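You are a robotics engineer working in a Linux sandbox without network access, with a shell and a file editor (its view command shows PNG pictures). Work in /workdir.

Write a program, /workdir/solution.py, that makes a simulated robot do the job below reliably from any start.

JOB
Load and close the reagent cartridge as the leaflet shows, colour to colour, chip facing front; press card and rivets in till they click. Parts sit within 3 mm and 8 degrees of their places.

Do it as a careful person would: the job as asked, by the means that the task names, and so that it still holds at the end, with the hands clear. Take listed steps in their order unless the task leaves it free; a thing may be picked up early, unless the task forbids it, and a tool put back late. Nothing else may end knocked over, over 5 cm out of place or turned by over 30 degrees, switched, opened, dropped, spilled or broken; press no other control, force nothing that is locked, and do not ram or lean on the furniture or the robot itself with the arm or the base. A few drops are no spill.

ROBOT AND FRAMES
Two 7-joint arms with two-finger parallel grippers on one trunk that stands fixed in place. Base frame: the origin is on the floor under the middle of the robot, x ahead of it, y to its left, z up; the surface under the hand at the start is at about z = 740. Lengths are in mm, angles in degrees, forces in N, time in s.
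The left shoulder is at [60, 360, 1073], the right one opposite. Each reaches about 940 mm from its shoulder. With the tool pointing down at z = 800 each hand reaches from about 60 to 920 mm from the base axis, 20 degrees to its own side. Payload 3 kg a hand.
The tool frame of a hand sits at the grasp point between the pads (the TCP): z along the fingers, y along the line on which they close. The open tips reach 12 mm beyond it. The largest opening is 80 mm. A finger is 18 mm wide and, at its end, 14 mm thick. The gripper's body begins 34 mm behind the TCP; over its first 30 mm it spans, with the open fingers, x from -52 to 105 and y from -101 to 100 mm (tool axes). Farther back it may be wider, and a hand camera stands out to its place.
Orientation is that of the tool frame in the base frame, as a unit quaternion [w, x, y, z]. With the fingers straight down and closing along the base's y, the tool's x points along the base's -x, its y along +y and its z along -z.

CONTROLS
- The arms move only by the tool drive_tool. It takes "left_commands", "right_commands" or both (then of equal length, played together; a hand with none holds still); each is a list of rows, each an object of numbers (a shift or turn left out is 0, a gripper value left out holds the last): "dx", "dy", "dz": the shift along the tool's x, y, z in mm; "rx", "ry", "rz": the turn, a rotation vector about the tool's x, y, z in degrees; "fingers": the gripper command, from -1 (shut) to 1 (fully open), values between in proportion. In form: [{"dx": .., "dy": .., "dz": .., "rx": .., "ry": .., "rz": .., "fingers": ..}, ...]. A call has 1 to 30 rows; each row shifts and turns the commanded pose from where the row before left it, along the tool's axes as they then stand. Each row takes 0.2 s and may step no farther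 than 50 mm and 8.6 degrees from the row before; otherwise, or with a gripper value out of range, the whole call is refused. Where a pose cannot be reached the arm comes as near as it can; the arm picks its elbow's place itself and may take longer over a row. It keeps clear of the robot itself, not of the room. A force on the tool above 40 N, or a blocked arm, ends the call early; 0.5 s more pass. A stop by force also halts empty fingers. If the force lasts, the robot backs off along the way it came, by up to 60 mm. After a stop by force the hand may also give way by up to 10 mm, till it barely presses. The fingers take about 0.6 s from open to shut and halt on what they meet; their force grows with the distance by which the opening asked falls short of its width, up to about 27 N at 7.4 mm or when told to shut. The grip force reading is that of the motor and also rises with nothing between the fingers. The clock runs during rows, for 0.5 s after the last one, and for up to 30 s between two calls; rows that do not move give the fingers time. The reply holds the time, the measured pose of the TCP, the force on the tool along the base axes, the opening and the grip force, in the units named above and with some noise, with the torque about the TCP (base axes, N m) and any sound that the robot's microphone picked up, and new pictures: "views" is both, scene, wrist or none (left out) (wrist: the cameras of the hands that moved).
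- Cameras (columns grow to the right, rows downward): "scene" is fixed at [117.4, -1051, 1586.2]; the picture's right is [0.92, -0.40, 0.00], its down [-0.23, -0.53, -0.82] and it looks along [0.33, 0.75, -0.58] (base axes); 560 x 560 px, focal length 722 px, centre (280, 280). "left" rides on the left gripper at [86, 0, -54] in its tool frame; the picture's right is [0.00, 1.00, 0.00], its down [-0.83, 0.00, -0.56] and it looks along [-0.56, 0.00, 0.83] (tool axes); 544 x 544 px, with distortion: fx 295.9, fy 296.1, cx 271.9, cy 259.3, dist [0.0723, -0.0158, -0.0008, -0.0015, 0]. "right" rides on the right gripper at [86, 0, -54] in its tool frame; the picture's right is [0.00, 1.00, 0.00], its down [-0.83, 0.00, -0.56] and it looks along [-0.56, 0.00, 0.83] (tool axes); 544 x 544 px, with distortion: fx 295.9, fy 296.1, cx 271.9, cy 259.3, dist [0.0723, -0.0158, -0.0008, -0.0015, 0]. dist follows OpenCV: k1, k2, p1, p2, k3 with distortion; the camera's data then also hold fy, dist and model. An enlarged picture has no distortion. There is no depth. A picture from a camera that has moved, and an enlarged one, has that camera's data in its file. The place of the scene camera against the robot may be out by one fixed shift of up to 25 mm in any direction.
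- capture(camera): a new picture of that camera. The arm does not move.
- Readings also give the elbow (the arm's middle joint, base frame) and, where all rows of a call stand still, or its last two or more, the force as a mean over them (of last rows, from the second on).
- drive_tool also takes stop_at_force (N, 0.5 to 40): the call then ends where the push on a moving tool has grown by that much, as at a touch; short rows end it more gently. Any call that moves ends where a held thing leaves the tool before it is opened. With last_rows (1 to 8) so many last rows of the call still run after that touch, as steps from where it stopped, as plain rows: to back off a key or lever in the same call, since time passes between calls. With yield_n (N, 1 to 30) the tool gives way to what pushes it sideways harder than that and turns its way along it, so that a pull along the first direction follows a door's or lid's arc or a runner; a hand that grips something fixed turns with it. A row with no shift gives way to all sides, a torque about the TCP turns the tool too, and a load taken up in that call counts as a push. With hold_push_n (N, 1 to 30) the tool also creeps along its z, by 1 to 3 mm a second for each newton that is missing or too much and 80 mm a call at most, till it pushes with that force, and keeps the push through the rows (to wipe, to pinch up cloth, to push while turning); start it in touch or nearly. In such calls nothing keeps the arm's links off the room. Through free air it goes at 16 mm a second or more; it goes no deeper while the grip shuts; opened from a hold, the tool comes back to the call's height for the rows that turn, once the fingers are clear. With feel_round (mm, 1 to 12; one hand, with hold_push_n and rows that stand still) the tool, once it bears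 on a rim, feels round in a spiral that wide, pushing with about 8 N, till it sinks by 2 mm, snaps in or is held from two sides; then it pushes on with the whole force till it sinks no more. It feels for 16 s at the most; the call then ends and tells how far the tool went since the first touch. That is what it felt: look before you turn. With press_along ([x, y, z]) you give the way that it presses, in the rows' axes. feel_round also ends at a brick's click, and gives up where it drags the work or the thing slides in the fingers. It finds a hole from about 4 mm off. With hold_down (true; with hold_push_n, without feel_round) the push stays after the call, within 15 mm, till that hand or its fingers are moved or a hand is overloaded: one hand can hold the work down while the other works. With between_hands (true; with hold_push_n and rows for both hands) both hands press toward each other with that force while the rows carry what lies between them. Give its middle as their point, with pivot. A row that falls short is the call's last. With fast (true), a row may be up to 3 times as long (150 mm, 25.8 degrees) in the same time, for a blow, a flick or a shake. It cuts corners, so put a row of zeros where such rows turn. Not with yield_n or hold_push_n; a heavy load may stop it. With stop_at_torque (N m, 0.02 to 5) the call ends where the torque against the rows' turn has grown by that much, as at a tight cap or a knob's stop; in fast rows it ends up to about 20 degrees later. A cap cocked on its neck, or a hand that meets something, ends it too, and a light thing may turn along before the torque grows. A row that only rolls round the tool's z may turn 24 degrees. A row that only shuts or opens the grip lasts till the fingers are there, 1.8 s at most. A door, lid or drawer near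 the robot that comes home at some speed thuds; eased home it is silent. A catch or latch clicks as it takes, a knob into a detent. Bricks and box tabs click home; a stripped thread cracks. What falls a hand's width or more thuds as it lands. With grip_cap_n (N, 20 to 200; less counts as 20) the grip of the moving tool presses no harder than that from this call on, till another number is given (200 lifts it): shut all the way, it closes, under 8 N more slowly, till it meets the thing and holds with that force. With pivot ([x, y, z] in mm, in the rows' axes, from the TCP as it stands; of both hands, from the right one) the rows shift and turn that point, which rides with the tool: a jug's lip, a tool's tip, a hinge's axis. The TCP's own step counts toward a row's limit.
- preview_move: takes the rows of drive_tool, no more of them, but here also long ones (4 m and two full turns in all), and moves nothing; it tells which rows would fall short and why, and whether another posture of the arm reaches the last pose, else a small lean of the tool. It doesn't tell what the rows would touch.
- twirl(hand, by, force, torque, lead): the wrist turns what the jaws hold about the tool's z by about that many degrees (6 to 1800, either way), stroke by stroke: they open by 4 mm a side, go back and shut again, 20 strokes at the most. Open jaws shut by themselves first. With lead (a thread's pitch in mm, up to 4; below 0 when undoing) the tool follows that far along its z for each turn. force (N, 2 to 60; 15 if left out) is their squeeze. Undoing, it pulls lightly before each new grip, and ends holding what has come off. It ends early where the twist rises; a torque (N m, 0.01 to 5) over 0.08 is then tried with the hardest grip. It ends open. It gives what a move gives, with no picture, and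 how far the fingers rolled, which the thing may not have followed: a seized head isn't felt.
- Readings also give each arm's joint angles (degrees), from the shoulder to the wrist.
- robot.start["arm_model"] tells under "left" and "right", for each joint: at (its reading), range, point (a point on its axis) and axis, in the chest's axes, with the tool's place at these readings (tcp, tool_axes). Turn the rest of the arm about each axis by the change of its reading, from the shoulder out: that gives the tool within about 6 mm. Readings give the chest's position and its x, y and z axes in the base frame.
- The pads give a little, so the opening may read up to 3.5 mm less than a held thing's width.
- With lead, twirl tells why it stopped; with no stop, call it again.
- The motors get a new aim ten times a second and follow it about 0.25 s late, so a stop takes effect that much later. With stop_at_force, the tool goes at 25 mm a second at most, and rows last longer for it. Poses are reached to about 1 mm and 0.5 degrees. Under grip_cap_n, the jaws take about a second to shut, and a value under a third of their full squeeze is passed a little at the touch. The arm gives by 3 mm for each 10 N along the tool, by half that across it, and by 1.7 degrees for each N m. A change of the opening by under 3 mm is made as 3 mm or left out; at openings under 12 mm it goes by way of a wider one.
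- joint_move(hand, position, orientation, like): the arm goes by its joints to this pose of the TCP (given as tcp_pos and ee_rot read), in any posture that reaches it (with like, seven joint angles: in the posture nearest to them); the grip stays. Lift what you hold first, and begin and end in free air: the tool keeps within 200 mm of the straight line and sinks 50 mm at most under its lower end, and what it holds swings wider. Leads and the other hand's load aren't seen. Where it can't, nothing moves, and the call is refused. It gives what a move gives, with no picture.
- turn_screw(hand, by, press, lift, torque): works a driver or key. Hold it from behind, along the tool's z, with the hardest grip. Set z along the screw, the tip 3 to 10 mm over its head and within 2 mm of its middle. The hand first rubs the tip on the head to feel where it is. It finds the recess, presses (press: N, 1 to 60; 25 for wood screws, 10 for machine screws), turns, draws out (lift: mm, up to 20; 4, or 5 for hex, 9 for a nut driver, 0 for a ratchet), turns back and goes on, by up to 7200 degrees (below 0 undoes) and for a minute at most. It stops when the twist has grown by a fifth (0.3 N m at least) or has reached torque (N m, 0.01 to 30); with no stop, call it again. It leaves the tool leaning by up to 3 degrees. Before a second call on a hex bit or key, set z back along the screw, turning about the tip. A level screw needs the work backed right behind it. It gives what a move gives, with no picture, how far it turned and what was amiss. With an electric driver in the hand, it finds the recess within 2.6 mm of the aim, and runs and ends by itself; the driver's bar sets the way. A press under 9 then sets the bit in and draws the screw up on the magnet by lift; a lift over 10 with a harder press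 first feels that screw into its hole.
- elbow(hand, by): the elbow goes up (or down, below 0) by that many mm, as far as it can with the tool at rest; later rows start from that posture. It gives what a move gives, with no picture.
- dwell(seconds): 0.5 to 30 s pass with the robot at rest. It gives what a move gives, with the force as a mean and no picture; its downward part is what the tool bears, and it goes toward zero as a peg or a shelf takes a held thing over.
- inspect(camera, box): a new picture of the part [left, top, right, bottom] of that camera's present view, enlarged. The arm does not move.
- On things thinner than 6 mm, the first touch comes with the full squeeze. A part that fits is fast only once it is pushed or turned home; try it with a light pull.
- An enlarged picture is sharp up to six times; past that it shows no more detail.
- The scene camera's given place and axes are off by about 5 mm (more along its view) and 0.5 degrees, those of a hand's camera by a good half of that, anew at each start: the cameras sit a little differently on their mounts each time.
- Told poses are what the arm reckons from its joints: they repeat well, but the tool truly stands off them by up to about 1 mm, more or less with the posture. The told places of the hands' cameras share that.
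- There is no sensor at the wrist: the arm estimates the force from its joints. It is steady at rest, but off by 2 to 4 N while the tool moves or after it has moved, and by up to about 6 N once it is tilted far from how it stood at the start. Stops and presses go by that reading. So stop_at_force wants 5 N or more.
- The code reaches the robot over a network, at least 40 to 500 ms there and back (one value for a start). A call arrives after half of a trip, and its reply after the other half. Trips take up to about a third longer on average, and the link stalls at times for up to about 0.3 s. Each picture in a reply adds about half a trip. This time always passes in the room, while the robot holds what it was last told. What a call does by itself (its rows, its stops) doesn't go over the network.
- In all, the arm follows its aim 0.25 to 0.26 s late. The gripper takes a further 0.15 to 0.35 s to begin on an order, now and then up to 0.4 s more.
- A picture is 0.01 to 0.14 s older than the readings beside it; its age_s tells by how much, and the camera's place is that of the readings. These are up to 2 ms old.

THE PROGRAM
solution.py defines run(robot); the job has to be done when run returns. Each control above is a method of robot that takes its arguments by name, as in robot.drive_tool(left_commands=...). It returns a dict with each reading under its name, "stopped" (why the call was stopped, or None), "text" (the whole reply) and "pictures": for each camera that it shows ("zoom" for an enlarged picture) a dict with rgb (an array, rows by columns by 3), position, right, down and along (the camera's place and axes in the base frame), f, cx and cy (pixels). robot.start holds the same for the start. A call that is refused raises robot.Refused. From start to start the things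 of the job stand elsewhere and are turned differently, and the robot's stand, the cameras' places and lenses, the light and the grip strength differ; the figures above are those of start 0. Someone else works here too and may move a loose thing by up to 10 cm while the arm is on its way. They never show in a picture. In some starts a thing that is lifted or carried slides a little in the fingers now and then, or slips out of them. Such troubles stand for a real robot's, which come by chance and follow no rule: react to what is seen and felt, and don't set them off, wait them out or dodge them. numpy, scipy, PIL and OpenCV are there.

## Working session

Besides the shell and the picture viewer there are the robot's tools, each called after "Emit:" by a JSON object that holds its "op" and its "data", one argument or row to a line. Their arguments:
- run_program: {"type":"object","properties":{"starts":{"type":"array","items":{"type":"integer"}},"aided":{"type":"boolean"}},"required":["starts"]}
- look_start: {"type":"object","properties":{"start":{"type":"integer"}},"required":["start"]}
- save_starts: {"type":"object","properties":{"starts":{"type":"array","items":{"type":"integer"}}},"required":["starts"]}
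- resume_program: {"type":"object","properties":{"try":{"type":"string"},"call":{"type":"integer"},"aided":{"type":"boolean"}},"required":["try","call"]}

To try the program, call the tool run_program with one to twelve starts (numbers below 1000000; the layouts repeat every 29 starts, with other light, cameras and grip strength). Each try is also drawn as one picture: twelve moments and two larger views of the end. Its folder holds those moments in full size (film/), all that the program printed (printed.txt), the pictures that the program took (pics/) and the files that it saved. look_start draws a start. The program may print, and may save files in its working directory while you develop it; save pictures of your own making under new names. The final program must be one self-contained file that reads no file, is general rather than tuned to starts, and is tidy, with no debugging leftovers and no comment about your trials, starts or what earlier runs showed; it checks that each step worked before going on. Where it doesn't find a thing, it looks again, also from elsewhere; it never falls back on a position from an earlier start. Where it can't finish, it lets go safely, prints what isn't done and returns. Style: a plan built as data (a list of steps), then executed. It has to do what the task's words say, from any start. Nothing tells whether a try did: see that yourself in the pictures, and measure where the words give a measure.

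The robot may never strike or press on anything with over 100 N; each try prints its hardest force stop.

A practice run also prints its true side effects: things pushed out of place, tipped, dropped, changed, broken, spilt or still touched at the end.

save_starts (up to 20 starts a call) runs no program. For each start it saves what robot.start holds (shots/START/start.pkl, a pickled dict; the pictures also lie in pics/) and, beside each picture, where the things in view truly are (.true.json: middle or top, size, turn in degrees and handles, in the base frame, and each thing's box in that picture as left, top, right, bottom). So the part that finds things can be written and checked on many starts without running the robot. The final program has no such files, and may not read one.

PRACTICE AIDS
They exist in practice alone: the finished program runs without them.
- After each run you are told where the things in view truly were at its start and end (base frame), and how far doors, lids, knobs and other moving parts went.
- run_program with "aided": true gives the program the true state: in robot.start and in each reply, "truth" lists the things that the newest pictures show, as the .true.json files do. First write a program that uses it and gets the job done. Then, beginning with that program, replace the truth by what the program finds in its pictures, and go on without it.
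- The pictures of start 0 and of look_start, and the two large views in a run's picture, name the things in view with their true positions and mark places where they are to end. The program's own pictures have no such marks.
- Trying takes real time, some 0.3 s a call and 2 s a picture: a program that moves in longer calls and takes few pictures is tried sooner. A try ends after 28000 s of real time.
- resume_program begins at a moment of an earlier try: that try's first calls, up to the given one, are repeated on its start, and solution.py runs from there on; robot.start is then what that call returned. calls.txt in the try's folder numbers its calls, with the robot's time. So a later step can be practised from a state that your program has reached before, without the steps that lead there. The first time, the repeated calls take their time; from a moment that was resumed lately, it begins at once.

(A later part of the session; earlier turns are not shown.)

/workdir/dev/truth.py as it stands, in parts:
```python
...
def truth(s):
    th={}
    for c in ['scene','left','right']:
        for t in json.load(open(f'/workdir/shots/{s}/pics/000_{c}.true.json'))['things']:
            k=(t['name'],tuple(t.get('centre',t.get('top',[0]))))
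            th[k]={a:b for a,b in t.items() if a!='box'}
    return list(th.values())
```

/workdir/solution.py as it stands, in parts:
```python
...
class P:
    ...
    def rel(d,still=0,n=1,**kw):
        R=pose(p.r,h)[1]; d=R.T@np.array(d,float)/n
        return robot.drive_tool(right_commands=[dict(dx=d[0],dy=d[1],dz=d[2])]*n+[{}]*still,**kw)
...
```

View /workdir/start0/pics/000_scene.png

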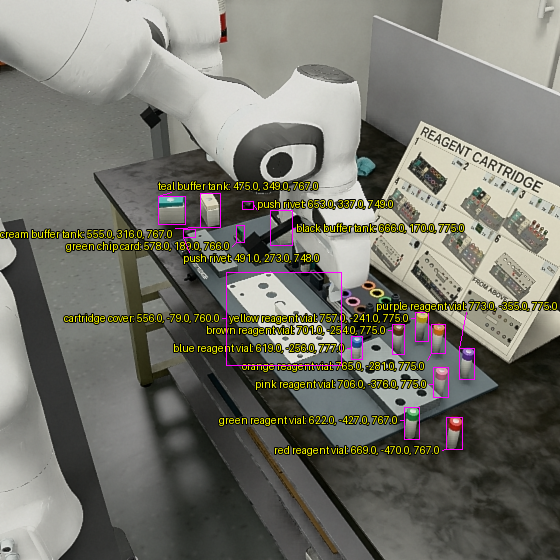

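```bash
cd /workdir && cat dev/mont.py dev/sh.py dev/truth.py solution.py tmp/o6.py && python -c "
import pickle
S=pickle.load(open('runs/004_start0/shots.pkl','rb')); print(list(S))
import sys; sys.path.insert(0,'dev')
from truth import *
for t in truth(0): print(t)
"; cat runs/006_start0/printed.txt | cut -c1-400 | head -40
```

```text
import sys, pickle, numpy as np, cv2
def mont(ims, cols, labels=None):
    h=max(i.shape[0] for i in ims); w=max(i.shape[1] for i in ims)
    rows=(len(ims)+cols-1)//cols
    out=np.zeros((rows*h,cols*w,3),np.uint8)
    for k,i in enumerate(ims):
        i=np.ascontiguousarray(i).copy()
        if labels: cv2.putText(i,str(labels[k]),(4,18),0,0.6,(255,255,0),2)
        r,c=divmod(k,cols); out[r*h:r*h+i.shape[0],c*w:c*w+i.shape[1]]=i
    return out
def save(p,im): cv2.imwrite(p,im[...,::-1])
import sys; sys.path.insert(0,'/workdir/dev')
from mont import *
S=pickle.load(open(sys.argv[1],'rb'))
ks=sys.argv[3:]
cols=int(sys.argv[2])
def g(im): return (255*(im/255.)**0.7).astype(np.uint8)
save('/workdir/tmp/a.png',mont([g(S[k]['rgb'][::-1,::-1]) for k in ks],cols,ks))
import json, pickle, numpy as np
def truth(s):
    th={}
    for c in ['scene','left','right']:
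        for t in json.load(open(f'/workdir/shots/{s}/pics/000_{c}.true.json'))['things']:
            k=(t['name'],tuple(t.get('centre',t.get('top',[0]))))
            th[k]={a:b for a,b in t.items() if a!='box'}
    return list(th.values())
import numpy as np, pickle
from scipy.spatial.transform import Rotation as Rot
def pose(r,h):
    q=r[h+'_ee_rot']; return np.array(r[h+'_tcp_pos']), Rot.from_quat([q[1],q[2],q[3],q[0]]).as_matrix()
DOWN=np.diag([-1.,1,-1])
def rot(ax,a): return Rot.from_euler(ax,a,degrees=True).as_matrix()
class P:
    def __init__(s,robot): s.robot=robot; s.r=robot.start; s.shots={}; s.f={'left':1,'right':1}
    def goto(s,h,p,R,fingers=None,views='none',v=40,still=2,**kw):
        if fingers is None: fingers=s.f[h]
        s.f[h]=fingers
        p0,R0=pose(s.r,h)
        rv=Rot.from_matrix(R0.T@R).as_rotvec(degrees=True)
        n=int(max(np.linalg.norm(np.array(p)-p0)/v,np.linalg.norm(rv)/8))+1
        rows=[];Rc=R0
        for i in range(n):
            d=Rc.T@(np.array(p)-p0)/n
            rows.append(dict(dx=d[0],dy=d[1],dz=d[2],rx=rv[0]/n,ry=rv[1]/n,rz=rv[2]/n,fingers=fingers))
            Rc=Rc@Rot.from_rotvec(rv/n,degrees=True).as_matrix()
        rows+=[dict(fingers=fingers)]*still
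        while rows:
            s.r=s.robot.drive_tool(**{h+'_commands':rows[:30]},views=views,**kw); rows=rows[30:]
        p1,R1=pose(s.r,h)
        print(h,np.round(p,1),'->',p1,'ang err %.2f'%np.degrees(Rot.from_matrix(R.T@R1).magnitude()),'F',s.r[h+'_force'],'w',s.r[h+'_grip_width'],s.r[h+'_gripper_force'],s.r['stopped'],s.r[h+'_joint angles'])
        return s.r
    def cap(s,h,name):
        r=s.robot.capture(camera=h); pic=r['pictures'][h]; s.pic=pic
        s.shots[name]=dict(pic,tcp=pose(s.r,h) if h!='scene' else None,truth=r.get('truth')); return pic
    def zoom(s,h,name,pt,half=45):
        pic=s.pic; d=np.array(pt)-pic['position']
        u=pic['cx']+pic['f']*(d@pic['right'])/(d@pic['along']); v=pic['cy']+pic['f']*(d@pic['down'])/(d@pic['along'])
        u=min(max(u,half),543-half); v=min(max(v,half),543-half)
        r=s.robot.inspect(camera=h,box=[int(u-half),int(v-half),int(u+half),int(v+half)])
        s.shots[name]=dict(r['pictures']['zoom'],tcp=pose(s.r,h) if h!='scene' else None,truth=r.get('truth'))
    def save(s): pickle.dump(s.shots,open('shots.pkl','wb'))
def campose(target,dist,elev,az):
    "tool pose whose camera looks at target from dist, elevation elev, heading az"
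    R=rot('z',az)@rot('y',elev-56)@DOWN
    along=R@np.array([-0.56,0,0.83]); along/=np.linalg.norm(along)
    c=np.array(target)-dist*along
    return c-R@np.array([86,0,-54]),R
def run(robot):
    p=P(robot); h='right'
    def show(tag,r,T=None):
        p.r=r; t,R=pose(r,h); print(tag,r['clock'],t if T is None else np.round(t-T,1),r[h+'_ee_rot'],r[h+'_force'],r['stopped'])
    def rel(d,still=0,n=1,**kw):
        R=pose(p.r,h)[1]; d=R.T@np.array(d,float)/n
        return robot.drive_tool(right_commands=[dict(dx=d[0],dy=d[1],dz=d[2])]*n+[{}]*still,**kw)
    T=np.array([640,-140,900.]); R=rot('z',-80)@DOWN
    q=Rot.from_matrix(R).as_quat()[[3,0,1,2]].tolist()
    r=robot.joint_move(hand=h,position=T.tolist(),orientation=q); show('jm',r,T); print(r['text'][:1200]); print(r.keys())
    for i in range(3): show('dwell',robot.dwell(seconds=1),T)
    for i in range(2): show('zero',rel([0,0,0]),T)
    for i in range(4): show('corr',rel(T-pose(p.r,h)[0],1),T)
    for d in ([.2,0,0],[.2,0,0],[.2,0,0],[-.2,0,0],[-.2,0,0],[-.2,0,0],[0,.2,0],[0,.2,0],[0,-.2,0],[0,-.2,0]): show(str(d),rel(d),T)
    for i in range(5): show('down3',rel([0,0,-3],0,2),T)
    show('up',rel([0,0,15],0,2),T)
    show('down15 saf',rel([0,0,-15],0,6,stop_at_force=6),T)
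    show('dwell',robot.dwell(seconds=1),T)
    show('up',rel([0,0,15],0,2),T)
    for dd in ([40,0,0],[0,40,0],[-40,-40,0]):
        T=T+dd; show('far',rel(T-pose(p.r,h)[0],0,2),T); show('dwell',robot.dwell(seconds=.5),T); show('corr',rel(T-pose(p.r,h)[0],0),T); show('corr',rel(T-pose(p.r,h)[0],0),T)
    r=robot.preview_move(right_commands=[dict(dy=400)]); print(r.keys(),r['text'])
    r=robot.preview_move(right_commands=[dict(dz=40)]); print(r['text'])
    T=np.array([600,-400,950.]); R=rot('z',70)@rot('y',-60)@DOWN
    q=Rot.from_matrix(R).as_quat()[[3,0,1,2]].tolist()
    try:
        r=robot.joint_move(hand=h,position=T.tolist(),orientation=q); show('jm',r,T); print(r['right_joint angles'])
        for i in range(3): show('down20',rel([0,0,-20],0,2),T); print(p.r['right_joint angles'])
        r=robot.joint_move(hand=h,position=T.tolist(),orientation=q,like=[-40,30,10,110,-90,60,0]); show('jm',r,T); print(r['right_joint angles'])
        for i in range(3): show('down20',rel([0,0,-20],0,2),T); print(p.r['right_joint angles'])
    except robot.Refused as e: print('refused',e)
exec(open('tmp/o3.py').read().split("par.update(wi")[0])
par=pickle.load(open('tmp/par2.pkl','rb'))
par.update(ru=-305.,rv=-170.,rw=16.,rr=3.3,rhv=20.,rhu=80.,mu0=-345.,mv0=-215.,mv1=80.)
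F=lambda P:(lambda p: place(P(p),p['fx'],p['fy'],748,p['fa']))
m=F(lambda p:[(circ([p['ru']+40*i,p['rv'],p['rw']],p['rr'],20),1) for i in range(4)])
CR=fit(S,['D','E','F','Drack','Erack','Frack'],par,'ru rv rw rr'.split(),m,[2,1.5,1,.5,.3],pv=0)
R=rz(par['fa']);o=np.array([par['fx'],par['fy'],748])
ims=[ortho(S['E'],CR(par,'E'),o+[0,0,w],R[:,0],R[:,1],-370,-120,-230,-60,3) for w in (0,16)]
# right camera
pl=dict(par); par.update({f'h{i}':0. for i in range(6)}); par.update(qu=183.,qv=-93.,qw=16.,qp=42.,qr=8.6)
def vr(p): return [(circ([p['qu']+p['qp']*i,p['qv']+p['qp']*j,p['qw']],p['qr'],16),1) for i in range(4) for j in range(2) if i+j]+rings(p)
m=F(vr)
fit(S,['I','J','Irack','Jrack'],par,[f'h{i}' for i in range(6)],m,[5,4,3,2],pv=0)
CR=fit(S,['I','J','Irack','Jrack','Jblue','Iblue'],par,[f'h{i}' for i in range(6)]+'qu qv qw qp qr'.split(),m,[3,2,1,.5],pv=0)
ims+=[ortho(S['J'],CR(par,'J'),o+[0,0,w],R[:,0],R[:,1],120,370,-140,30,3) for w in (0,par['qw'])]
par.update(qx=619.,qy=-256.,qz=805.,qq=4.5)
m=lambda p: place([(circ([0,0,0],p['qq'],40),-1)],p['qx'],p['qy'],p['qz'],0)
fit(S,['Iblue','Jblue'],par,'qx qy qz qq'.split(),m,[2,1,.5,.3],pv=0)
par.update(qx=701.,qy=-254.,qz=803.)
fit(S,['Ibrown','Jbrown'],par,'qx qy qz qq'.split(),m,[2,1,.5,.3],pv=0)
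c=np.array([par['qx'],par['qy'],748]);cr=CR(par,'Ibrown'); d=c-cr[0]; U=np.cross(d,[0,0,1]);U/=np.linalg.norm(U)
ims.append(ortho(S['Ibrown'],cr,c,U,np.array([0,0,1.]),-20,20,-15,70,6,5))
par=pl; CR=lambda p,k: cam(S[k],np.array([p[f'h{i}'] for i in range(6)]))
ims.append(ortho(S['H'],CR(par,'H'),np.array([par['cx'],par['cy'],772]),R[:,0],R[:,1],-30,60,-25,25,8,5))
save('tmp/a.png',mont(ims,2))
S3={}
import json
for k in ('002','005'):
    j=json.load(open(f'runs/003_start0/pics/{k}_left.json')); j={a:np.array(b) if isinstance(b,list) else b for a,b in j.items()}; j['rgb']=cv2.imread(f'runs/003_start0/pics/{k}_left.png')[...,::-1]; S3[k]=j
def ray(pic,px):
    C,Rc=cam(pic,np.array([par[f'h{i}'] for i in range(6)]))
    K=np.array([[pic['f'],0,pic['cx']],[0,pic['fy'],pic['cy']],[0,0,1]]); x=cv2.undistortPoints(np.array([[px]],float),K,pic['dist'])[0,0]
    return C,Rc.T@np.r_[x,1]
# leaflet corners read off the upside-down pictures
bl=ray(S3['005'],(543-160,543-443)); br=ray(S3['005'],(543-499,543-389)); tr=ray(S3['005'],(543-481,543-152))
P=[C+d*(741-C[2])/d[2] for C,d in (bl,br)]; print([(R.T@(p-o)).round() for p in P],np.linalg.norm(P[0]-P[1]))
e=(P[1]-P[0])/np.linalg.norm(P[1]-P[0]); C,d=tr; T=C+d*((P[1]-C)@e)/(d@e); print('top',T-P[1],np.linalg.norm(T-P[1]),np.degrees(np.arcsin((T-P[1])[2]/np.linalg.norm(T-P[1]))))
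['A', 'AL', 'AR', 'Abl', 'Afl', 'Abay', 'Acard', 'Ar1', 'Ar2', 'Abr', 'Afr', 'B', 'BL', 'BR', 'Bbl', 'Bfl', 'Bbay', 'Bcard', 'Br1', 'Br2', 'Bbr', 'Bfr', 'C', 'CL', 'CR', 'Cbl', 'Cfl', 'Cbay', 'Ccard', 'Cr1', 'Cr2', 'Cbr', 'Cfr', 'D', 'Dtube', 'Dcard', 'Driv', 'Drack', 'Dtank', 'Dcream', 'E', 'Etube', 'Ecard', 'Eriv', 'Erack', 'Etank', 'Ecream', 'F', 'Ftube', 'Fcard', 'Friv', 'Frack', 'Ftank', 'Fcream', 'G', 'GL', 'GR', 'H', 'HL', 'HR', 'I', 'Iblue', 'Igreen', 'Ibrown', 'Irack', 'J', 'Jblue', 'Jgreen', 'Jbrown', 'Jrack']
{'name': 'red reagent vial', 'centre': [669.0, -470.0, 767.0], 'size': [18.0, 18.0, 55.0], 'yaw': 48.0, 'tilt': 0, 'foot_top_z': [740.0, 795.0]}
{'name': 'orange reagent vial', 'centre': [765.0, -281.0, 775.0], 'size': [18.0, 18.0, 55.0], 'yaw': 89.0, 'tilt': 0, 'foot_top_z': [748.0, 803.0]}
{'name': 'yellow reagent vial', 'centre': [757.0, -241.0, 775.0], 'size': [18.0, 18.0, 55.0], 'yaw': -107.0, 'tilt': 0, 'foot_top_z': [748.0, 803.0]}
{'name': 'green reagent vial', 'centre': [622.0, -427.0, 767.0], 'size': [18.0, 18.0, 55.0], 'yaw': 28.0, 'tilt': 0, 'foot_top_z': [740.0, 795.0]}
{'name': 'blue reagent vial', 'centre': [619.0, -256.0, 777.0], 'size': [18.0, 18.0, 55.0], 'yaw': -85.0, 'tilt': 0, 'foot_top_z': [750.0, 805.0]}
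{'name': 'purple reagent vial', 'centre': [773.0, -355.0, 775.0], 'size': [18.0, 18.0, 55.0], 'yaw': -177.0, 'tilt': 0, 'foot_top_z': [748.0, 803.0]}
{'name': 'pink reagent vial', 'centre': [706.0, -376.0, 775.0], 'size': [18.0, 18.0, 55.0], 'yaw': 171.0, 'tilt': 0, 'foot_top_z': [748.0, 803.0]}
{'name': 'brown reagent vial', 'centre': [701.0, -254.0, 775.0], 'size': [18.0, 18.0, 55.0], 'yaw': -88.0, 'tilt': 0, 'foot_top_z': [748.0, 803.0]}
{'name': 'teal buffer tank', 'centre': [475.0, 349.0, 767.0], 'size': [28.0, 56.0, 55.0], 'yaw': 70.0, 'tilt': 0, 'foot_top_z': [740.0, 795.0]}
{'name': 'black buffer tank', 'centre': [666.0, 170.0, 775.0], 'size': [28.0, 56.0, 55.0], 'yaw': 180.0, 'tilt': 0, 'foot_top_z': [748.0, 803.0]}
{'name': 'cream buffer tank', 'centre': [555.0, 316.0, 767.0], 'size': [28.0, 56.0, 55.0], 'yaw': -3.0, 'tilt': 0, 'foot_top_z': [740.0, 795.0]}
{'name': 'white pooled library tube', 'centre': [586.0, 105.0, 772.0], 'size': [13.0, 13.0, 45.0], 'yaw': -85.0, 'tilt': 0, 'foot_top_z': [750.0, 795.0]}
{'name': 'cartridge cover', 'centre': [556.0, -79.0, 760.0], 'size': [260.0, 100.0, 24.0], 'yaw': -85.0, 'tilt': 0, 'foot_top_z': [748.0, 772.0]}
{'name': 'green chip card', 'centre': [578.0, 189.0, 766.0], 'size': [30.0, 4.0, 36.0], 'yaw': -85.0, 'tilt': 0, 'foot_top_z': [748.0, 784.0]}
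{'name': 'push rivet', 'centre': [491.0, 273.0, 748.0], 'size': [17.0, 17.0, 25.0], 'yaw': 101.0, 'tilt': 90, 'foot_top_z': [737.0, 760.0]}
{'name': 'push rivet', 'centre': [653.0, 337.0, 749.0], 'size': [17.0, 17.0, 25.0], 'yaw': 31.0, 'tilt': 90, 'foot_top_z': [737.0, 760.0]}
jm 2.9 [0.6 0.5 0.2] [0.001, 0.642, 0.767, -0.001] [-0.4, -3.7, -0.8] None
clock: 2.9
left_tcp_pos: [496.0, 147.9, 1012.2]
left_ee_rot: [0.0, 0.0, 1.0, 0.0]
left_force: [0.2, 0.1, -0.3]
left_wrist_torque: [-0.06, 0.02, 0.12]
left_grip_width: 79.9
left_gripper_force: 0.1
left_joint angles: [20.9, -6.5, 5.0, 135.4, 0.7, 51.1, 25.4]
left_elbow: [99.9, 337.1, 1396.1]
right_tcp_pos: [640.6, -139.5, 900.2]
right_ee_rot: [0.001, 0.642, 0.767, -0.001]
right_force: [-0.4, -3.7, -0.8]
right_wrist_torque: [0.06, -0.1, -0.18]
right_grip_width: 79.9
right_gripper_force: 0.1
right_joint angles: [71.0, 40.3, -55.9, 108.9, 41.5, 53.8, 74.9]
right_elbow: [203.0, -156.1, 1283.9]
chest position: [-0.2, 0.0, 1073.1]
chest axes: [[1.0, 0.0001, 0.0], [-0.0001, 1.0, 0.0], [0.0, 0.0, 1.0]]
dict_keys(['stopped', 'text', 'clock', 'left_tcp_pos', 'left_ee_rot', 'left_force', 'left_wrist_torque', 'left_grip_width', 'left_gripper_force', 'left_joint angles', 'left_elbow', 'right_tcp_pos', 'right_ee_rot', 'right_force', 'right_wrist_torque', 'right_grip_width', 'right_gripper_force', 'right_joint angles', 'right_elbow', 'chest position', 'chest axes', 'truth', 'pictures'])
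dwell 4.7 [0.6 0.2 0.3] [0.0, 0.642, 0.767, 0.0] [-0.2, -3.6, -0.9] None
dwell 6.5 [0.6 0.2 0.3] [0.0, 0.642, 0.767, 0.0] [-0.2, -3.8, -0.9] None
dwell 8.4 [0.6 0.2 0.3] [0.0, 0.642, 0.767, 0.0] [-0.2, -3.6, -0.8] None
zero 9.4 [0.6 0.2 0.3] [0.0, 0.642, 0.767, 0.0] [-0.2, -3.6, -0.8] None
zero 10.4 [0.6 0.2 0.3] [0.0, 0.642, 0.767, 0.0] [-0.1, -3.8, -0.7] None
corr 11.6 [-0.3 -0.1  0. ] [0.0, 0.642, 0.767, 0.0] [0.6, -2.8, 0.2] None
corr 12.8 [-0.3 -0.1  0. ] [0.0, 0.642, 0.767, 0.0] [0.5, -2.9, 0.2] None
corr 14.0 [-0.3 -0.1  0. ] [0.0, 0.642, 0.767, 0.0] [0.5, -2.9, 0.2] None
corr 15.2 [-0.3 -0.1  0. ] [0.0, 0.642, 0.767, 0.0] [0.6, -2.8, 0.3] None
[0.2, 0, 0] 16.3 [ 0.8 -0.7 -0.2] [0.0, 0.642, 0.767, 0.0] [0.9, -2.3, 1.0] None
[0.2, 0, 0] 17.3 [0.9 0.5 0.1] [0.0, 0.642, 0.767, 0.0] [0.3, -2.8, 0.5] None
[0.2, 0, 0] 18.3 [0.9 0.4 0. ] [0.0, 0.642, 0.767, 0.0] [0.3, -2.9, 0.7] None
[-0.2, 0, 0] 19.3 [0.9 0.4 0.1] [0.0, 0.642, 0.767, 0.0] [0.4, -3.0, 0.5] None
[-0.2, 0, 0] 20.3 [0.9 0.4 0.1] [0.0, 0.642, 0.767, 0.0] [0.3, -3.0, 0.5] None
[-0.2, 0, 0] 21.3 [0.9 0.4 0. ] [0.0, 0.642, 0.767, 0.0] [0.4, -2.9, 0.5] None
[0, 0.2, 0] 22.3 [0.9 0.4 0. ] [0.0, 0.642, 0.767, 0.0] [0.5, -2.8, 0.6] None
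[0, 0.2, 0] 23.3 [0.9 0.4 0.1] [0.0, 0.642, 0.767, 0.0] [0.5, -2.7, 0.5] None
[0, -0.2, 0] 24.3 [0.9 0.4 0.1] [0.0, 0.642, 0.767, 0.0] [0.3, -2.8, 0.4] None
[0, -0.2, 0] 25.3 [0.9 0.4 0. ] [0.0, 0.642, 0.767, 0.0] [0.4, -2.9, 0.5] None
```

View /workdir/start0/pics/000_left.png

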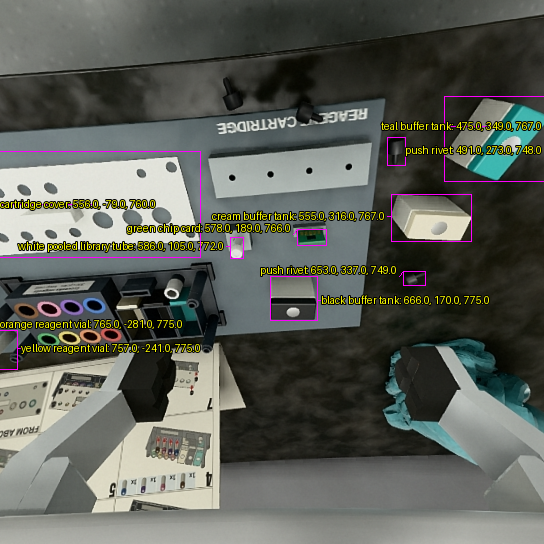

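View /workdir/start0/pics/000_right.png

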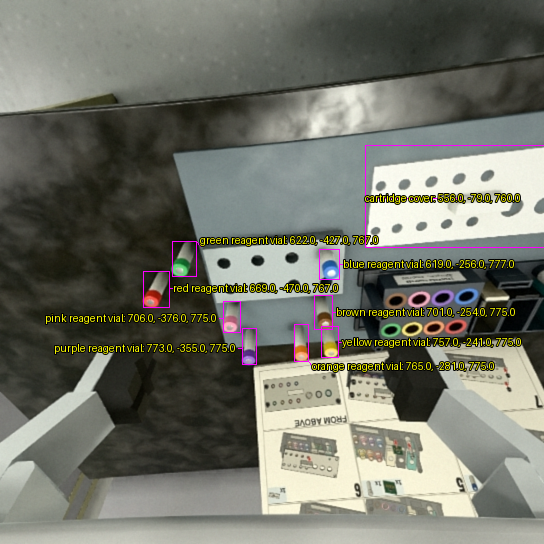

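```bash
cd /workdir && python dev/sh.py runs/004_start0/shots.pkl 4 A AL AR Acard D Dtube Dcard Driv Etank Ecream Iblue G && echo ok
```

```text
ok
```

View /workdir/tmp/a.png

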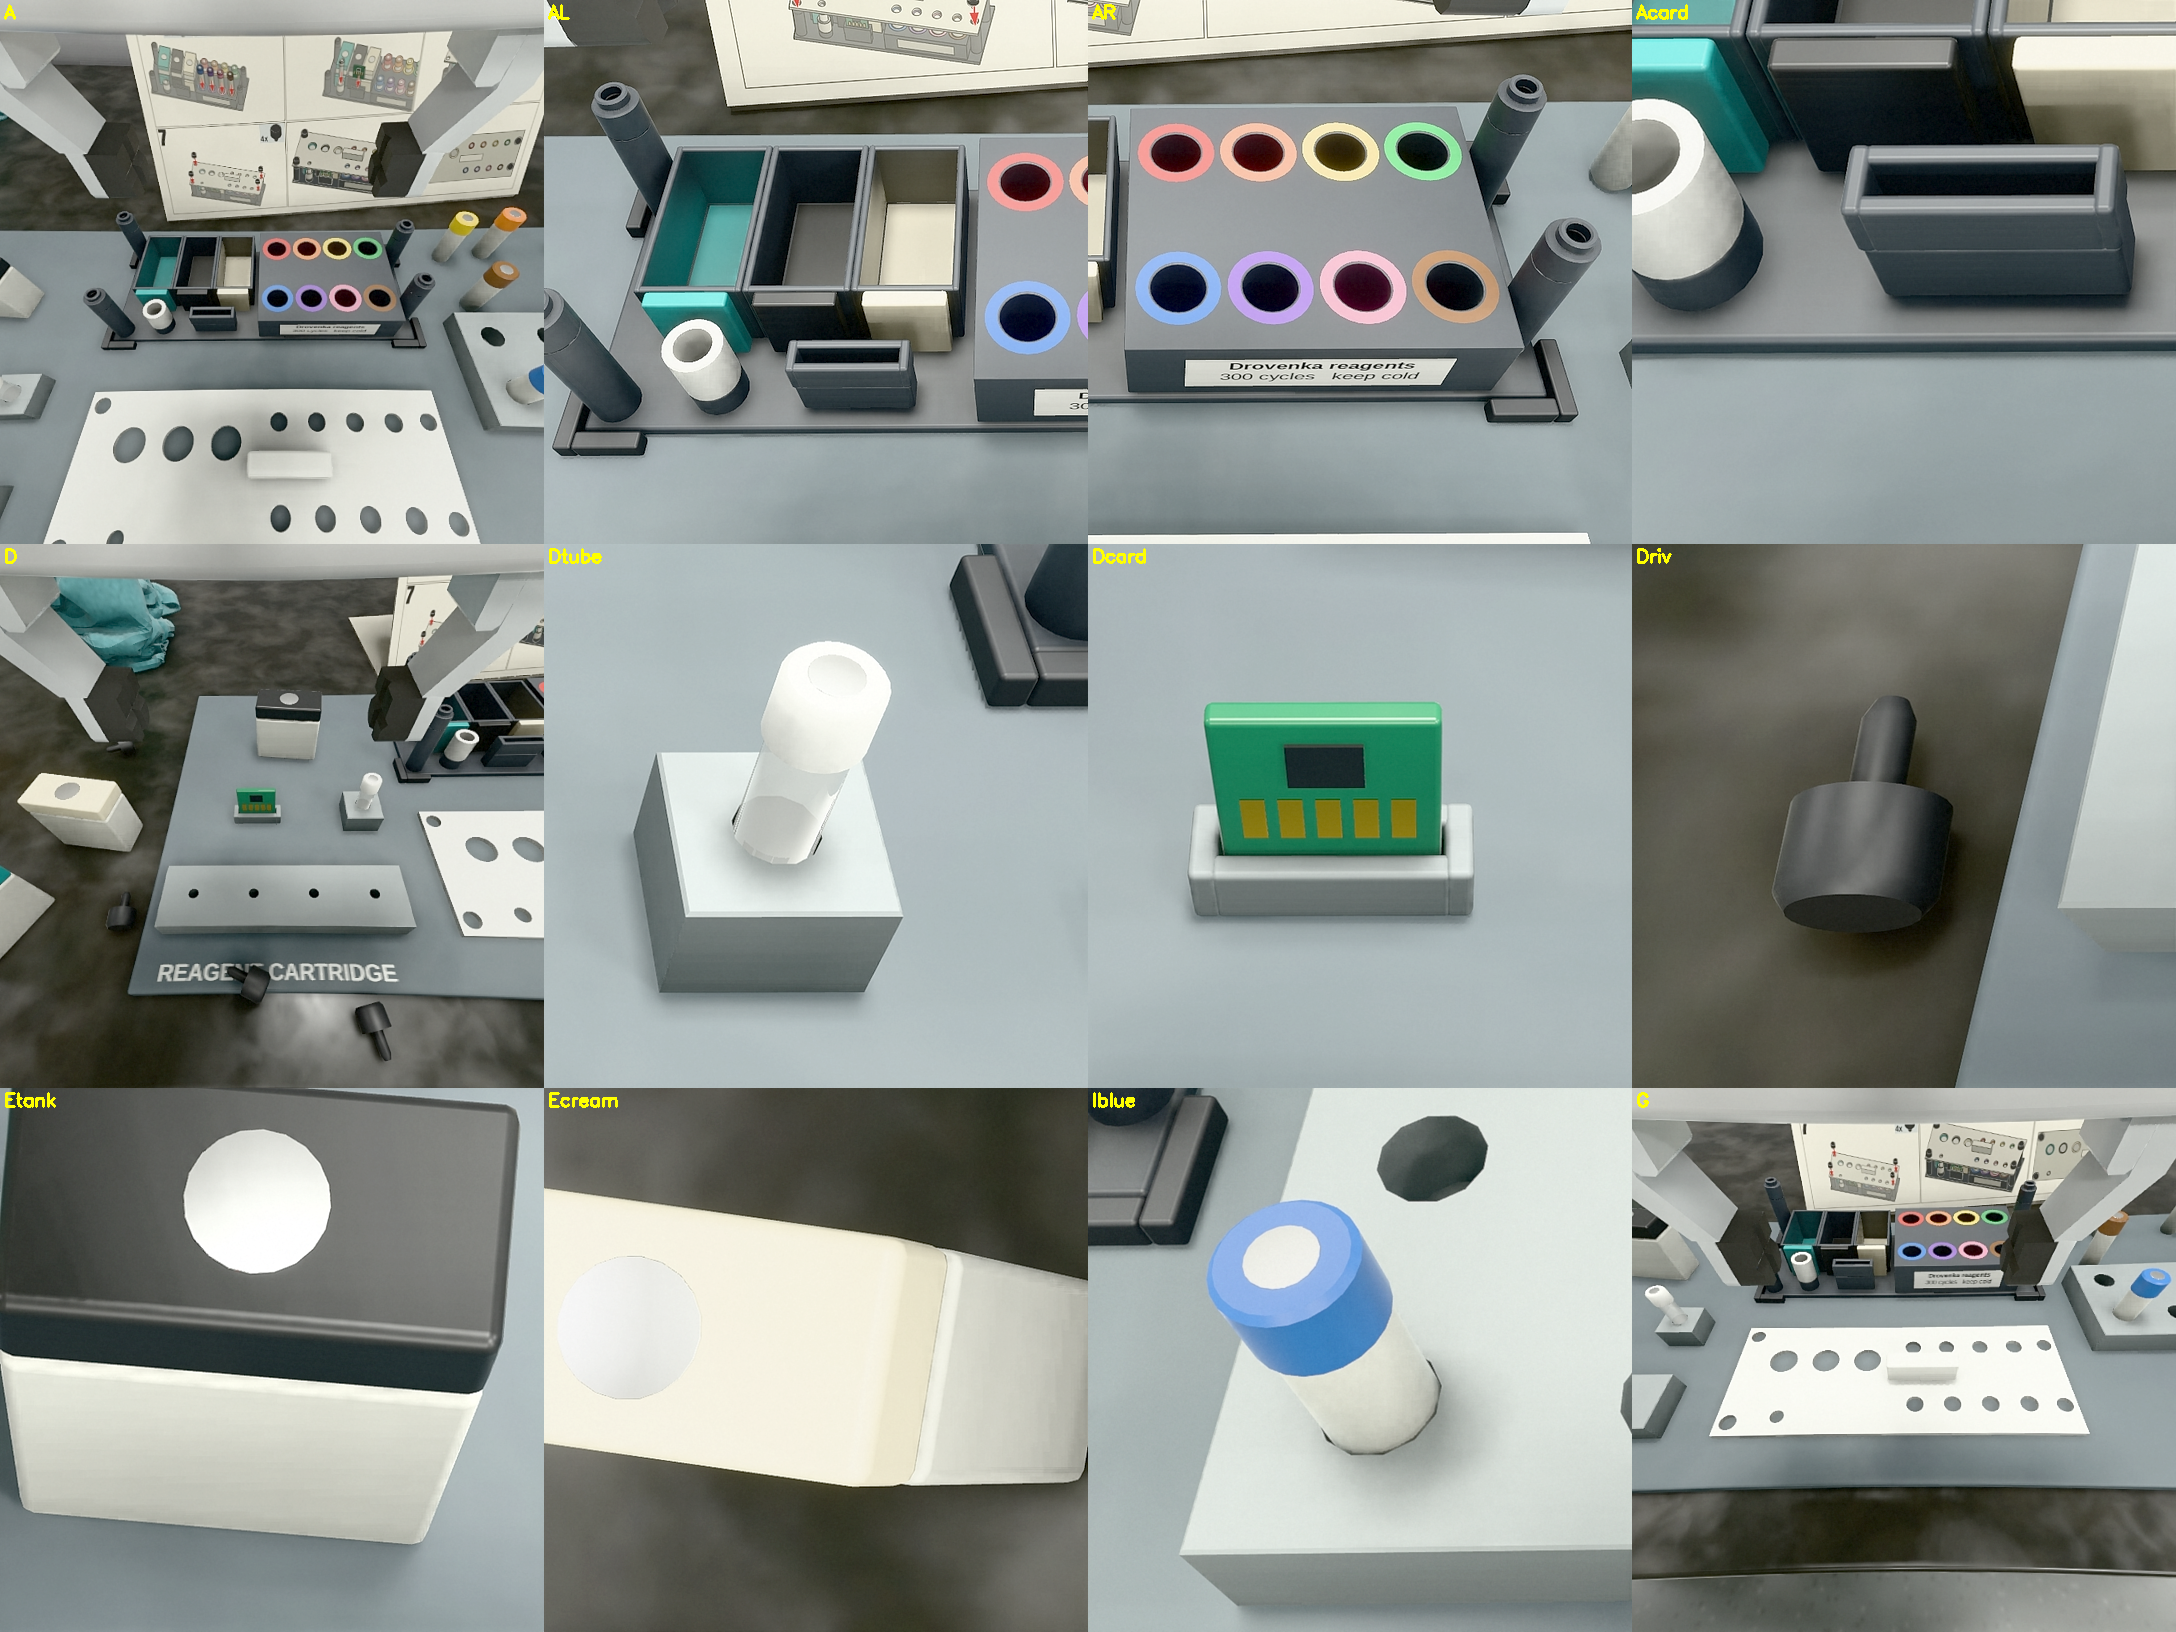

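```bash
cd /workdir && python -c "
import pickle,pprint
d=pickle.load(open('shots/0/start.pkl','rb'))
pprint.pprint(d['arm_model'],width=160)
print({k:v for k,v in d['pictures']['left'].items() if k!='rgb'})
for s in (3,8,11):
    e=pickle.load(open(f'shots/{s}/start.pkl','rb')); print(e['chest position'],e['chest axes'],e['left_tcp_pos'],e['right_tcp_pos'],e['left_joint angles'],e['right_joint angles'])
"; cat runs/006_start0/calls.txt | head; tail -22 runs/006_start0/printed.txt | cut -c1-300
```

```text
{'left': {'at': [20.94, -6.49, 4.96, 135.38, 0.74, 51.06, 25.4],
          'axis': [[0.0, 0.0, -1.0],
                   [0.3574, 0.934, 0.0],
                   [0.1055, -0.0404, -0.9936],
                   [0.4362, 0.8998, 0.0098],
                   [-0.7028, 0.3339, 0.6282],
                   [0.4289, 0.9033, -0.0002],
                   [-0.0002, 0.0004, 1.0]],
          'point': [[60.0, 360.0, 0.0],
                    [60.0, 360.0, 0.0],
                    [26.7, 372.8, 314.0],
                    [100.4, 336.9, 323.3],
                    [416.6, 185.5, 146.2],
                    [416.6, 185.5, 146.2],
                    [496.1, 147.7, 39.2]],
          'range': [[-164.0, 164.0], [-99.0, 99.0], [-164.0, 164.0], [6.0, 174.0], [-164.0, 164.0], [-33.0, 179.0], [-209.0, 119.0]],
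          'slides': [False, False, False, False, False, False, False],
          'tcp': [496.1, 147.7, -60.8],
          'tool_axes': [[-1.0, 0.0001, -0.0002], [0.0001, 1.0, -0.0004], [0.0002, -0.0004, -1.0]]},
 'right': {'at': [-0.09, -12.74, 4.8, 141.94, 1.37, 50.79, 3.73],
           'axis': [[0.0, 0.0, 1.0],
                    [0.0016, 1.0, 0.0],
                    [-0.2206, 0.0003, 0.9754],
                    [-0.0801, 0.9966, -0.0185],
                    [0.7729, 0.0504, -0.6325],
                    [-0.0651, 0.9979, 0.0],
                    [-0.0004, 0.0, -1.0]],
           'point': [[60.0, -360.0, 0.0],
                     [60.0, -360.0, 0.0],
                     [-9.7, -359.9, 308.2],
                     [70.5, -353.1, 326.4],
                     [419.2, -328.4, 147.3],
                     [419.2, -328.4, 147.3],
                     [507.0, -322.7, 40.3]],
           'range': [[-164.0, 164.0], [-99.0, 99.0], [-164.0, 164.0], [6.0, 174.0], [-164.0, 164.0], [-33.0, 179.0], [-209.0, 119.0]],
           'slides': [False, False, False, False, False, False, False],
           'tcp': [506.9, -322.7, -59.7],
           'tool_axes': [[-1.0, 0.0, 0.0004], [0.0, 1.0, 0.0], [-0.0004, 0.0, -1.0]]}}
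{'position': array([ 410.6,  146.9, 1067. ]), 'right': array([-0.0018,  1.    , -0.002 ]), 'down': array([0.8273, 0.0025, 0.5618]), 'along': array([ 5.618e-01, -6.000e-04, -8.273e-01]), 'f': 295.9, 'cx': 271.9, 'cy': 259.3, 'fy': 296.1, 'dist': array([ 0.0723, -0.0158, -0.0008, -0.0015,  0.    ]), 'model': 'radial', 'age_s': 0.026}
[0.0, 0.0, 1073.2] [[1.0, -0.0004, 0.0], [0.0004, 1.0, 0.0], [0.0, 0.0, 1.0]] [541.2, 113.1, 1032.6] [590.4, -266.0, 1058.3] [21.1, 1.1, 6.1, 123.1, -0.2, 55.8, 27.2] [5.6, -0.8, 4.4, 121.4, 0.1, 59.3, 10.0]
[-0.2, -0.1, 1073.0] [[1.0, 0.0, 0.0], [0.0, 1.0, 0.0], [0.0, 0.0, 1.0]] [571.2, -15.5, 1076.2] [431.3, -446.2, 1104.9] [29.6, 14.9, 7.5, 98.3, -2.2, 67.0, 37.7] [-12.4, -31.0, -0.6, 144.1, -0.4, 67.0, -12.8]
[-0.3, 0.2, 1072.9] [[1.0, 0.0, 0.0], [0.0, 1.0, 0.0], [0.0, 0.0, 1.0]] [507.3, 423.4, 1045.4] [480.6, -66.2, 1018.5] [-11.1, -14.8, 2.9, 138.9, 0.9, 55.9, -8.7] [27.3, -2.4, 7.6, 129.6, 0.3, 52.7, 34.7]
1 2.9 s joint_move
2 4.7 s dwell
3 6.5 s dwell
4 8.4 s dwell
5 9.4 s drive_tool
6 10.4 s drive_tool
7 11.6 s drive_tool
8 12.8 s drive_tool
9 14.0 s drive_tool
10 15.2 s drive_tool
far 47.9 [-0.2  0.7  0.1] [0.0, 0.642, 0.767, 0.001] [-0.3, -1.3, 0.0] None
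dwell 49.1 [-0.3  0.3  0.1] [0.0, 0.642, 0.767, 0.0] [-0.2, -1.3, 0.3] None
corr 50.1 [-0.3  0.3  0.1] [0.0, 0.642, 0.767, 0.0] [0.0, -1.2, 0.2] None
corr 51.1 [ 0.8 -0.3  0.2] [0.0, 0.642, 0.767, 0.0] [-0.5, -1.9, 0.4] None
dict_keys(['stopped', 'text', 'right hand would fall short', 'truth', 'pictures']) right hand would fall short: row 1 (row 1: the arm is stretched; short by 212.0 mm and 0.0 degrees; no clear posture reaches the last pose from here)
every row is in reach
jm 56.3 [ 0.2 -0.3 -0.2] [0.411, -0.496, 0.709, 0.287] [1.4, -5.5, 0.2] None
[81.9, -76.6, -99.2, 132.1, -24.9, 37.1, -76.2]
down20 57.5 [ -0.1   0.2 -20.2] [0.411, -0.495, 0.709, 0.288] [3.0, -3.8, 2.0] None
[82.8, -77.4, -101.6, 131.9, -25.8, 36.0, -77.5]
down20 58.7 [ -0.2   0.1 -40.3] [0.411, -0.495, 0.709, 0.288] [1.6, -4.2, 1.2] None
[83.6, -78.3, -104.0, 131.4, -26.6, 35.0, -78.8]
down20 59.9 [ -0.1   0.  -59.9] [0.411, -0.496, 0.709, 0.287] [0.4, -4.2, 2.1] None
[84.5, -79.3, -106.2, 130.8, -27.4, 34.0, -80.2]
jm 67.1 [ 0.   0.2 -0.1] [0.409, -0.496, 0.71, 0.288] [1.7, -3.6, -0.2] None
[-98.5, 80.2, 81.2, 131.6, -30.5, 38.8, -72.2]
down20 68.3 [  0.    0.1 -19.8] [0.409, -0.495, 0.71, 0.288] [1.1, -5.3, 1.1] None
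[-97.8, 81.0, 78.9, 131.3, -31.3, 37.7, -73.6]
down20 69.5 [ -0.4   0.6 -40.3] [0.409, -0.495, 0.71, 0.288] [2.7, -5.7, 1.3] None
[-97.1, 81.8, 76.6, 130.9, -32.1, 36.7, -74.9]
down20 70.7 [ -0.1   0.  -60.6] [0.409, -0.495, 0.71, 0.288] [1.7, -4.4, 0.7] None
[-96.3, 82.7, 74.3, 130.2, -32.8, 35.7, -76.4]
```

```bash
mkdir -p /workdir/src /workdir/tests && cd /workdir && cat > src/a_base.py <<'EOF'
"""Load and close the reagent cartridge.

Lengths are in mm, angles in degrees unless a name says otherwise, poses are 4 x 4 matrices.
"""
import itertools
from dataclasses import dataclass, field
from functools import cached_property

import cv2
import numpy as np
from numpy.linalg import inv, norm
from scipy.spatial.transform import Rotation


class Trouble(Exception):
    """A step did not work out; the text says what was seen or felt."""


# ---------------------------------------------------------------- poses

UP = np.array([0.0, 0.0, 1.0])


def pose(position=(0, 0, 0), axes=np.eye(3)):
    matrix = np.eye(4)
    matrix[:3, :3], matrix[:3, 3] = axes, position
    return matrix


def shift(x=0.0, y=0.0, z=0.0):
    return pose((x, y, z))


def turn(axis, degrees):
    return pose(axes=Rotation.from_euler(axis, degrees, degrees=True).as_matrix())


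def raised(matrix, height):
    return shift(z=height) @ matrix


def moved(matrix, points):
    return np.asarray(points) @ matrix[:3, :3].T + matrix[:3, 3]


def unit(vectors):
    return vectors / np.maximum(norm(vectors, axis=-1, keepdims=True), 1e-9)


def rotation_vector(axes):
    return Rotation.from_matrix(axes).as_rotvec(degrees=True)


def angle(a, b):
    return np.degrees(np.arccos(np.clip(unit(a) @ unit(b), -1, 1)))


def heading(vector):
    return np.degrees(np.arctan2(vector[1], vector[0]))


def gap(a, b):
    """Distance and angle between two poses."""
    return norm(a[:3, 3] - b[:3, 3]), norm(rotation_vector(a[:3, :3].T @ b[:3, :3]))


def between(a, b, share):
    part = Rotation.from_rotvec(share * rotation_vector(a[:3, :3].T @ b[:3, :3]), degrees=True)
    return pose(a[:3, 3] + share * (b[:3, 3] - a[:3, 3]), a[:3, :3] @ part.as_matrix())


def nudged(matrix, change, pivot):
    """The pose after a small shift (change[:3]) and turn (change[3:], radians) about the pivot."""
    axes = Rotation.from_rotvec(change[3:]).as_matrix()
    return pose(pivot + change[:3] - axes @ pivot, axes) @ matrix


FINGERS_DOWN = turn("y", 180)
EOF
cat > tests/arm0.py <<'EOF'
class Arm:
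    def __init__(s, robot, name):
        s.robot, s.name = robot, name
        s.read(robot.start); s.aim = s.pose.copy(); s.fingers = 1.0
    def read(s, r):
        w,x,y,z = r[s.name+'_ee_rot']; s.r=r
        s.pose = pose(r[s.name+'_tcp_pos'], Rotation.from_quat([x,y,z,w]).as_matrix())
        s.force=np.array(r[s.name+'_force']); s.width=r[s.name+'_grip_width']
    def drive(s, *targets, step=45, opening=None, rest=0, tag=None, **kw):
        if opening is not None: s.fingers=opening/40-1
        rows=[]
        for t in targets:
            d,a=gap(s.aim,t); n=int(max(d/step,a/8))+1; a0=s.aim
            for i in range(n):
                b=between(a0,t,(i+1)/n); rel=inv(s.aim)@b; s.aim=b
                rows.append(dict(zip('dx dy dz rx ry rz fingers'.split(),map(float,[*rel[:3,3],*rotation_vector(rel[:3,:3]),s.fingers]))))
        rows+=[dict(fingers=s.fingers)]*rest
        while rows:
            r=s.robot.drive_tool(**{s.name+'_commands':rows[:30]},**kw); rows=rows[30:]; s.read(r)
            if r['stopped']: break
        if tag: s.show(tag)
        if r['stopped'] or 'hold_push_n' in kw or 'yield_n' in kw: s.aim=s.pose.copy()
        return r
    def show(s,tag):
        r=s.r; extra={k:v for k,v in r.items() if not k.startswith(('left','right','chest')) and k not in('text','clock','pictures','truth','stopped')}
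        print(tag,r['clock'],'uvw',np.round(moved(inv(FR),s.pose[:3,3]),1),'err',np.round(s.pose[:3,3]-s.aim[:3,3],1),'%.2f'%gap(s.pose,s.aim)[1],'F',s.force,'w',s.width,r[s.name+'_gripper_force'],r['stopped'],extra or '')
    def jm(s,T,like=None):
        x,y,z,w=Rotation.from_matrix(T[:3,:3]).as_quat()
        s.read(s.robot.joint_move(hand=s.name,position=T[:3,3].tolist(),orientation=[w,x,y,z],like=like or s.r[s.name+'_joint angles'])); s.aim=T.copy()
    def zoom(s,name,pt,half=60):
        c=s.pose@shift(86,0,-54); d=moved(inv(c),pt); a=d@[-.56,0,.83]
        u=272+296*d[1]/a; v=259+296*(d@[-.83,0,-.56])/a
        u=min(max(u,half),544-half); v=min(max(v,half),544-half)
        r=s.robot.inspect(camera=s.name,box=[int(u-half),int(v-half),int(u+half),int(v+half)])
        SHOTS[name]=dict(r['pictures']['zoom'],tcp=s.pose.copy(),truth=r.get('truth'))
        import pickle; pickle.dump(SHOTS,open('shots.pkl','wb'))
SHOTS={}
FR=shift(697.3,-66.4,748)@turn('z',-84.68)
def at(u,v,w,yaw=0,tilt=0): return FR@shift(u,v,w)@turn('z',yaw)@turn('y',tilt)@FINGERS_DOWN
EOF
cat > tests/t1.py <<'EOF'
def run(robot):
    a=Arm(robot,'right'); Y=0
    a.drive(at(182,-96,130,Y),opening=40,tag='hover')
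    a.drive(at(182,-96,50,Y),step=15,stop_at_force=10,tag='down')
    a.drive(rest=1,opening=0,tag='shut')
    a.drive(at(182,-96,130,Y),step=20,tag='lift'); a.zoom('held',moved(a.pose,[0,0,15]),90)
    a.drive(at(12,-27,130,Y),tag='over')
    a.drive(at(12,-27,87,Y),step=15,tag='near'); a.zoom('near',moved(a.pose,[0,0,45]),60)
    a.drive(at(12,-27,45,Y),step=5,stop_at_force=8,tag='in'); a.zoom('in',moved(a.pose,[0,0,15]),90)
    a.drive(a.aim,tag='same')
    w=moved(inv(FR),a.pose[:3,3])[2]
    if w>70:
        r=a.drive(rest=2,hold_push_n=8,feel_round=3,tag='feel'); print(r['text'][-400:]); w=moved(inv(FR),a.pose[:3,3])[2]
    for du,dv in [(.5,0),(1,0),(1.5,0),(2,0),(3,0),(-1,0),(-2,0),(0,1),(0,2),(0,-1),(0,-2)]:
        a.drive(raised(a.aim,90-moved(inv(FR),a.aim[:3,3])[2]),step=10)
        a.drive(at(12+du,-27+dv,88,Y),tag=f'--- off {du} {dv}')
        a.drive(at(12+du,-27+dv,72,Y),step=3,stop_at_force=8,tag='in')
        if a.r['stopped']:
            r=a.drive(rest=2,hold_push_n=8,feel_round=4,tag='feel'); print(r['text'][-300:])
    a.drive(raised(a.aim,90-moved(inv(FR),a.aim[:3,3])[2]),step=10); a.zoom('end',moved(a.pose,[0,0,15]),90)
    a.drive(at(12,-27,88,Y))
    a.drive(at(12,-27,45,Y),step=5,stop_at_force=8,tag='in')
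    a.drive(rest=1,opening=30,tag='open')
    a.drive(raised(a.aim,60),tag='up'); a.zoom('after',moved(FR,[12,-27,50]),60)
EOF
cat src/a_base.py tests/arm0.py tests/t1.py > solution.py
```

```text
(no output)
```

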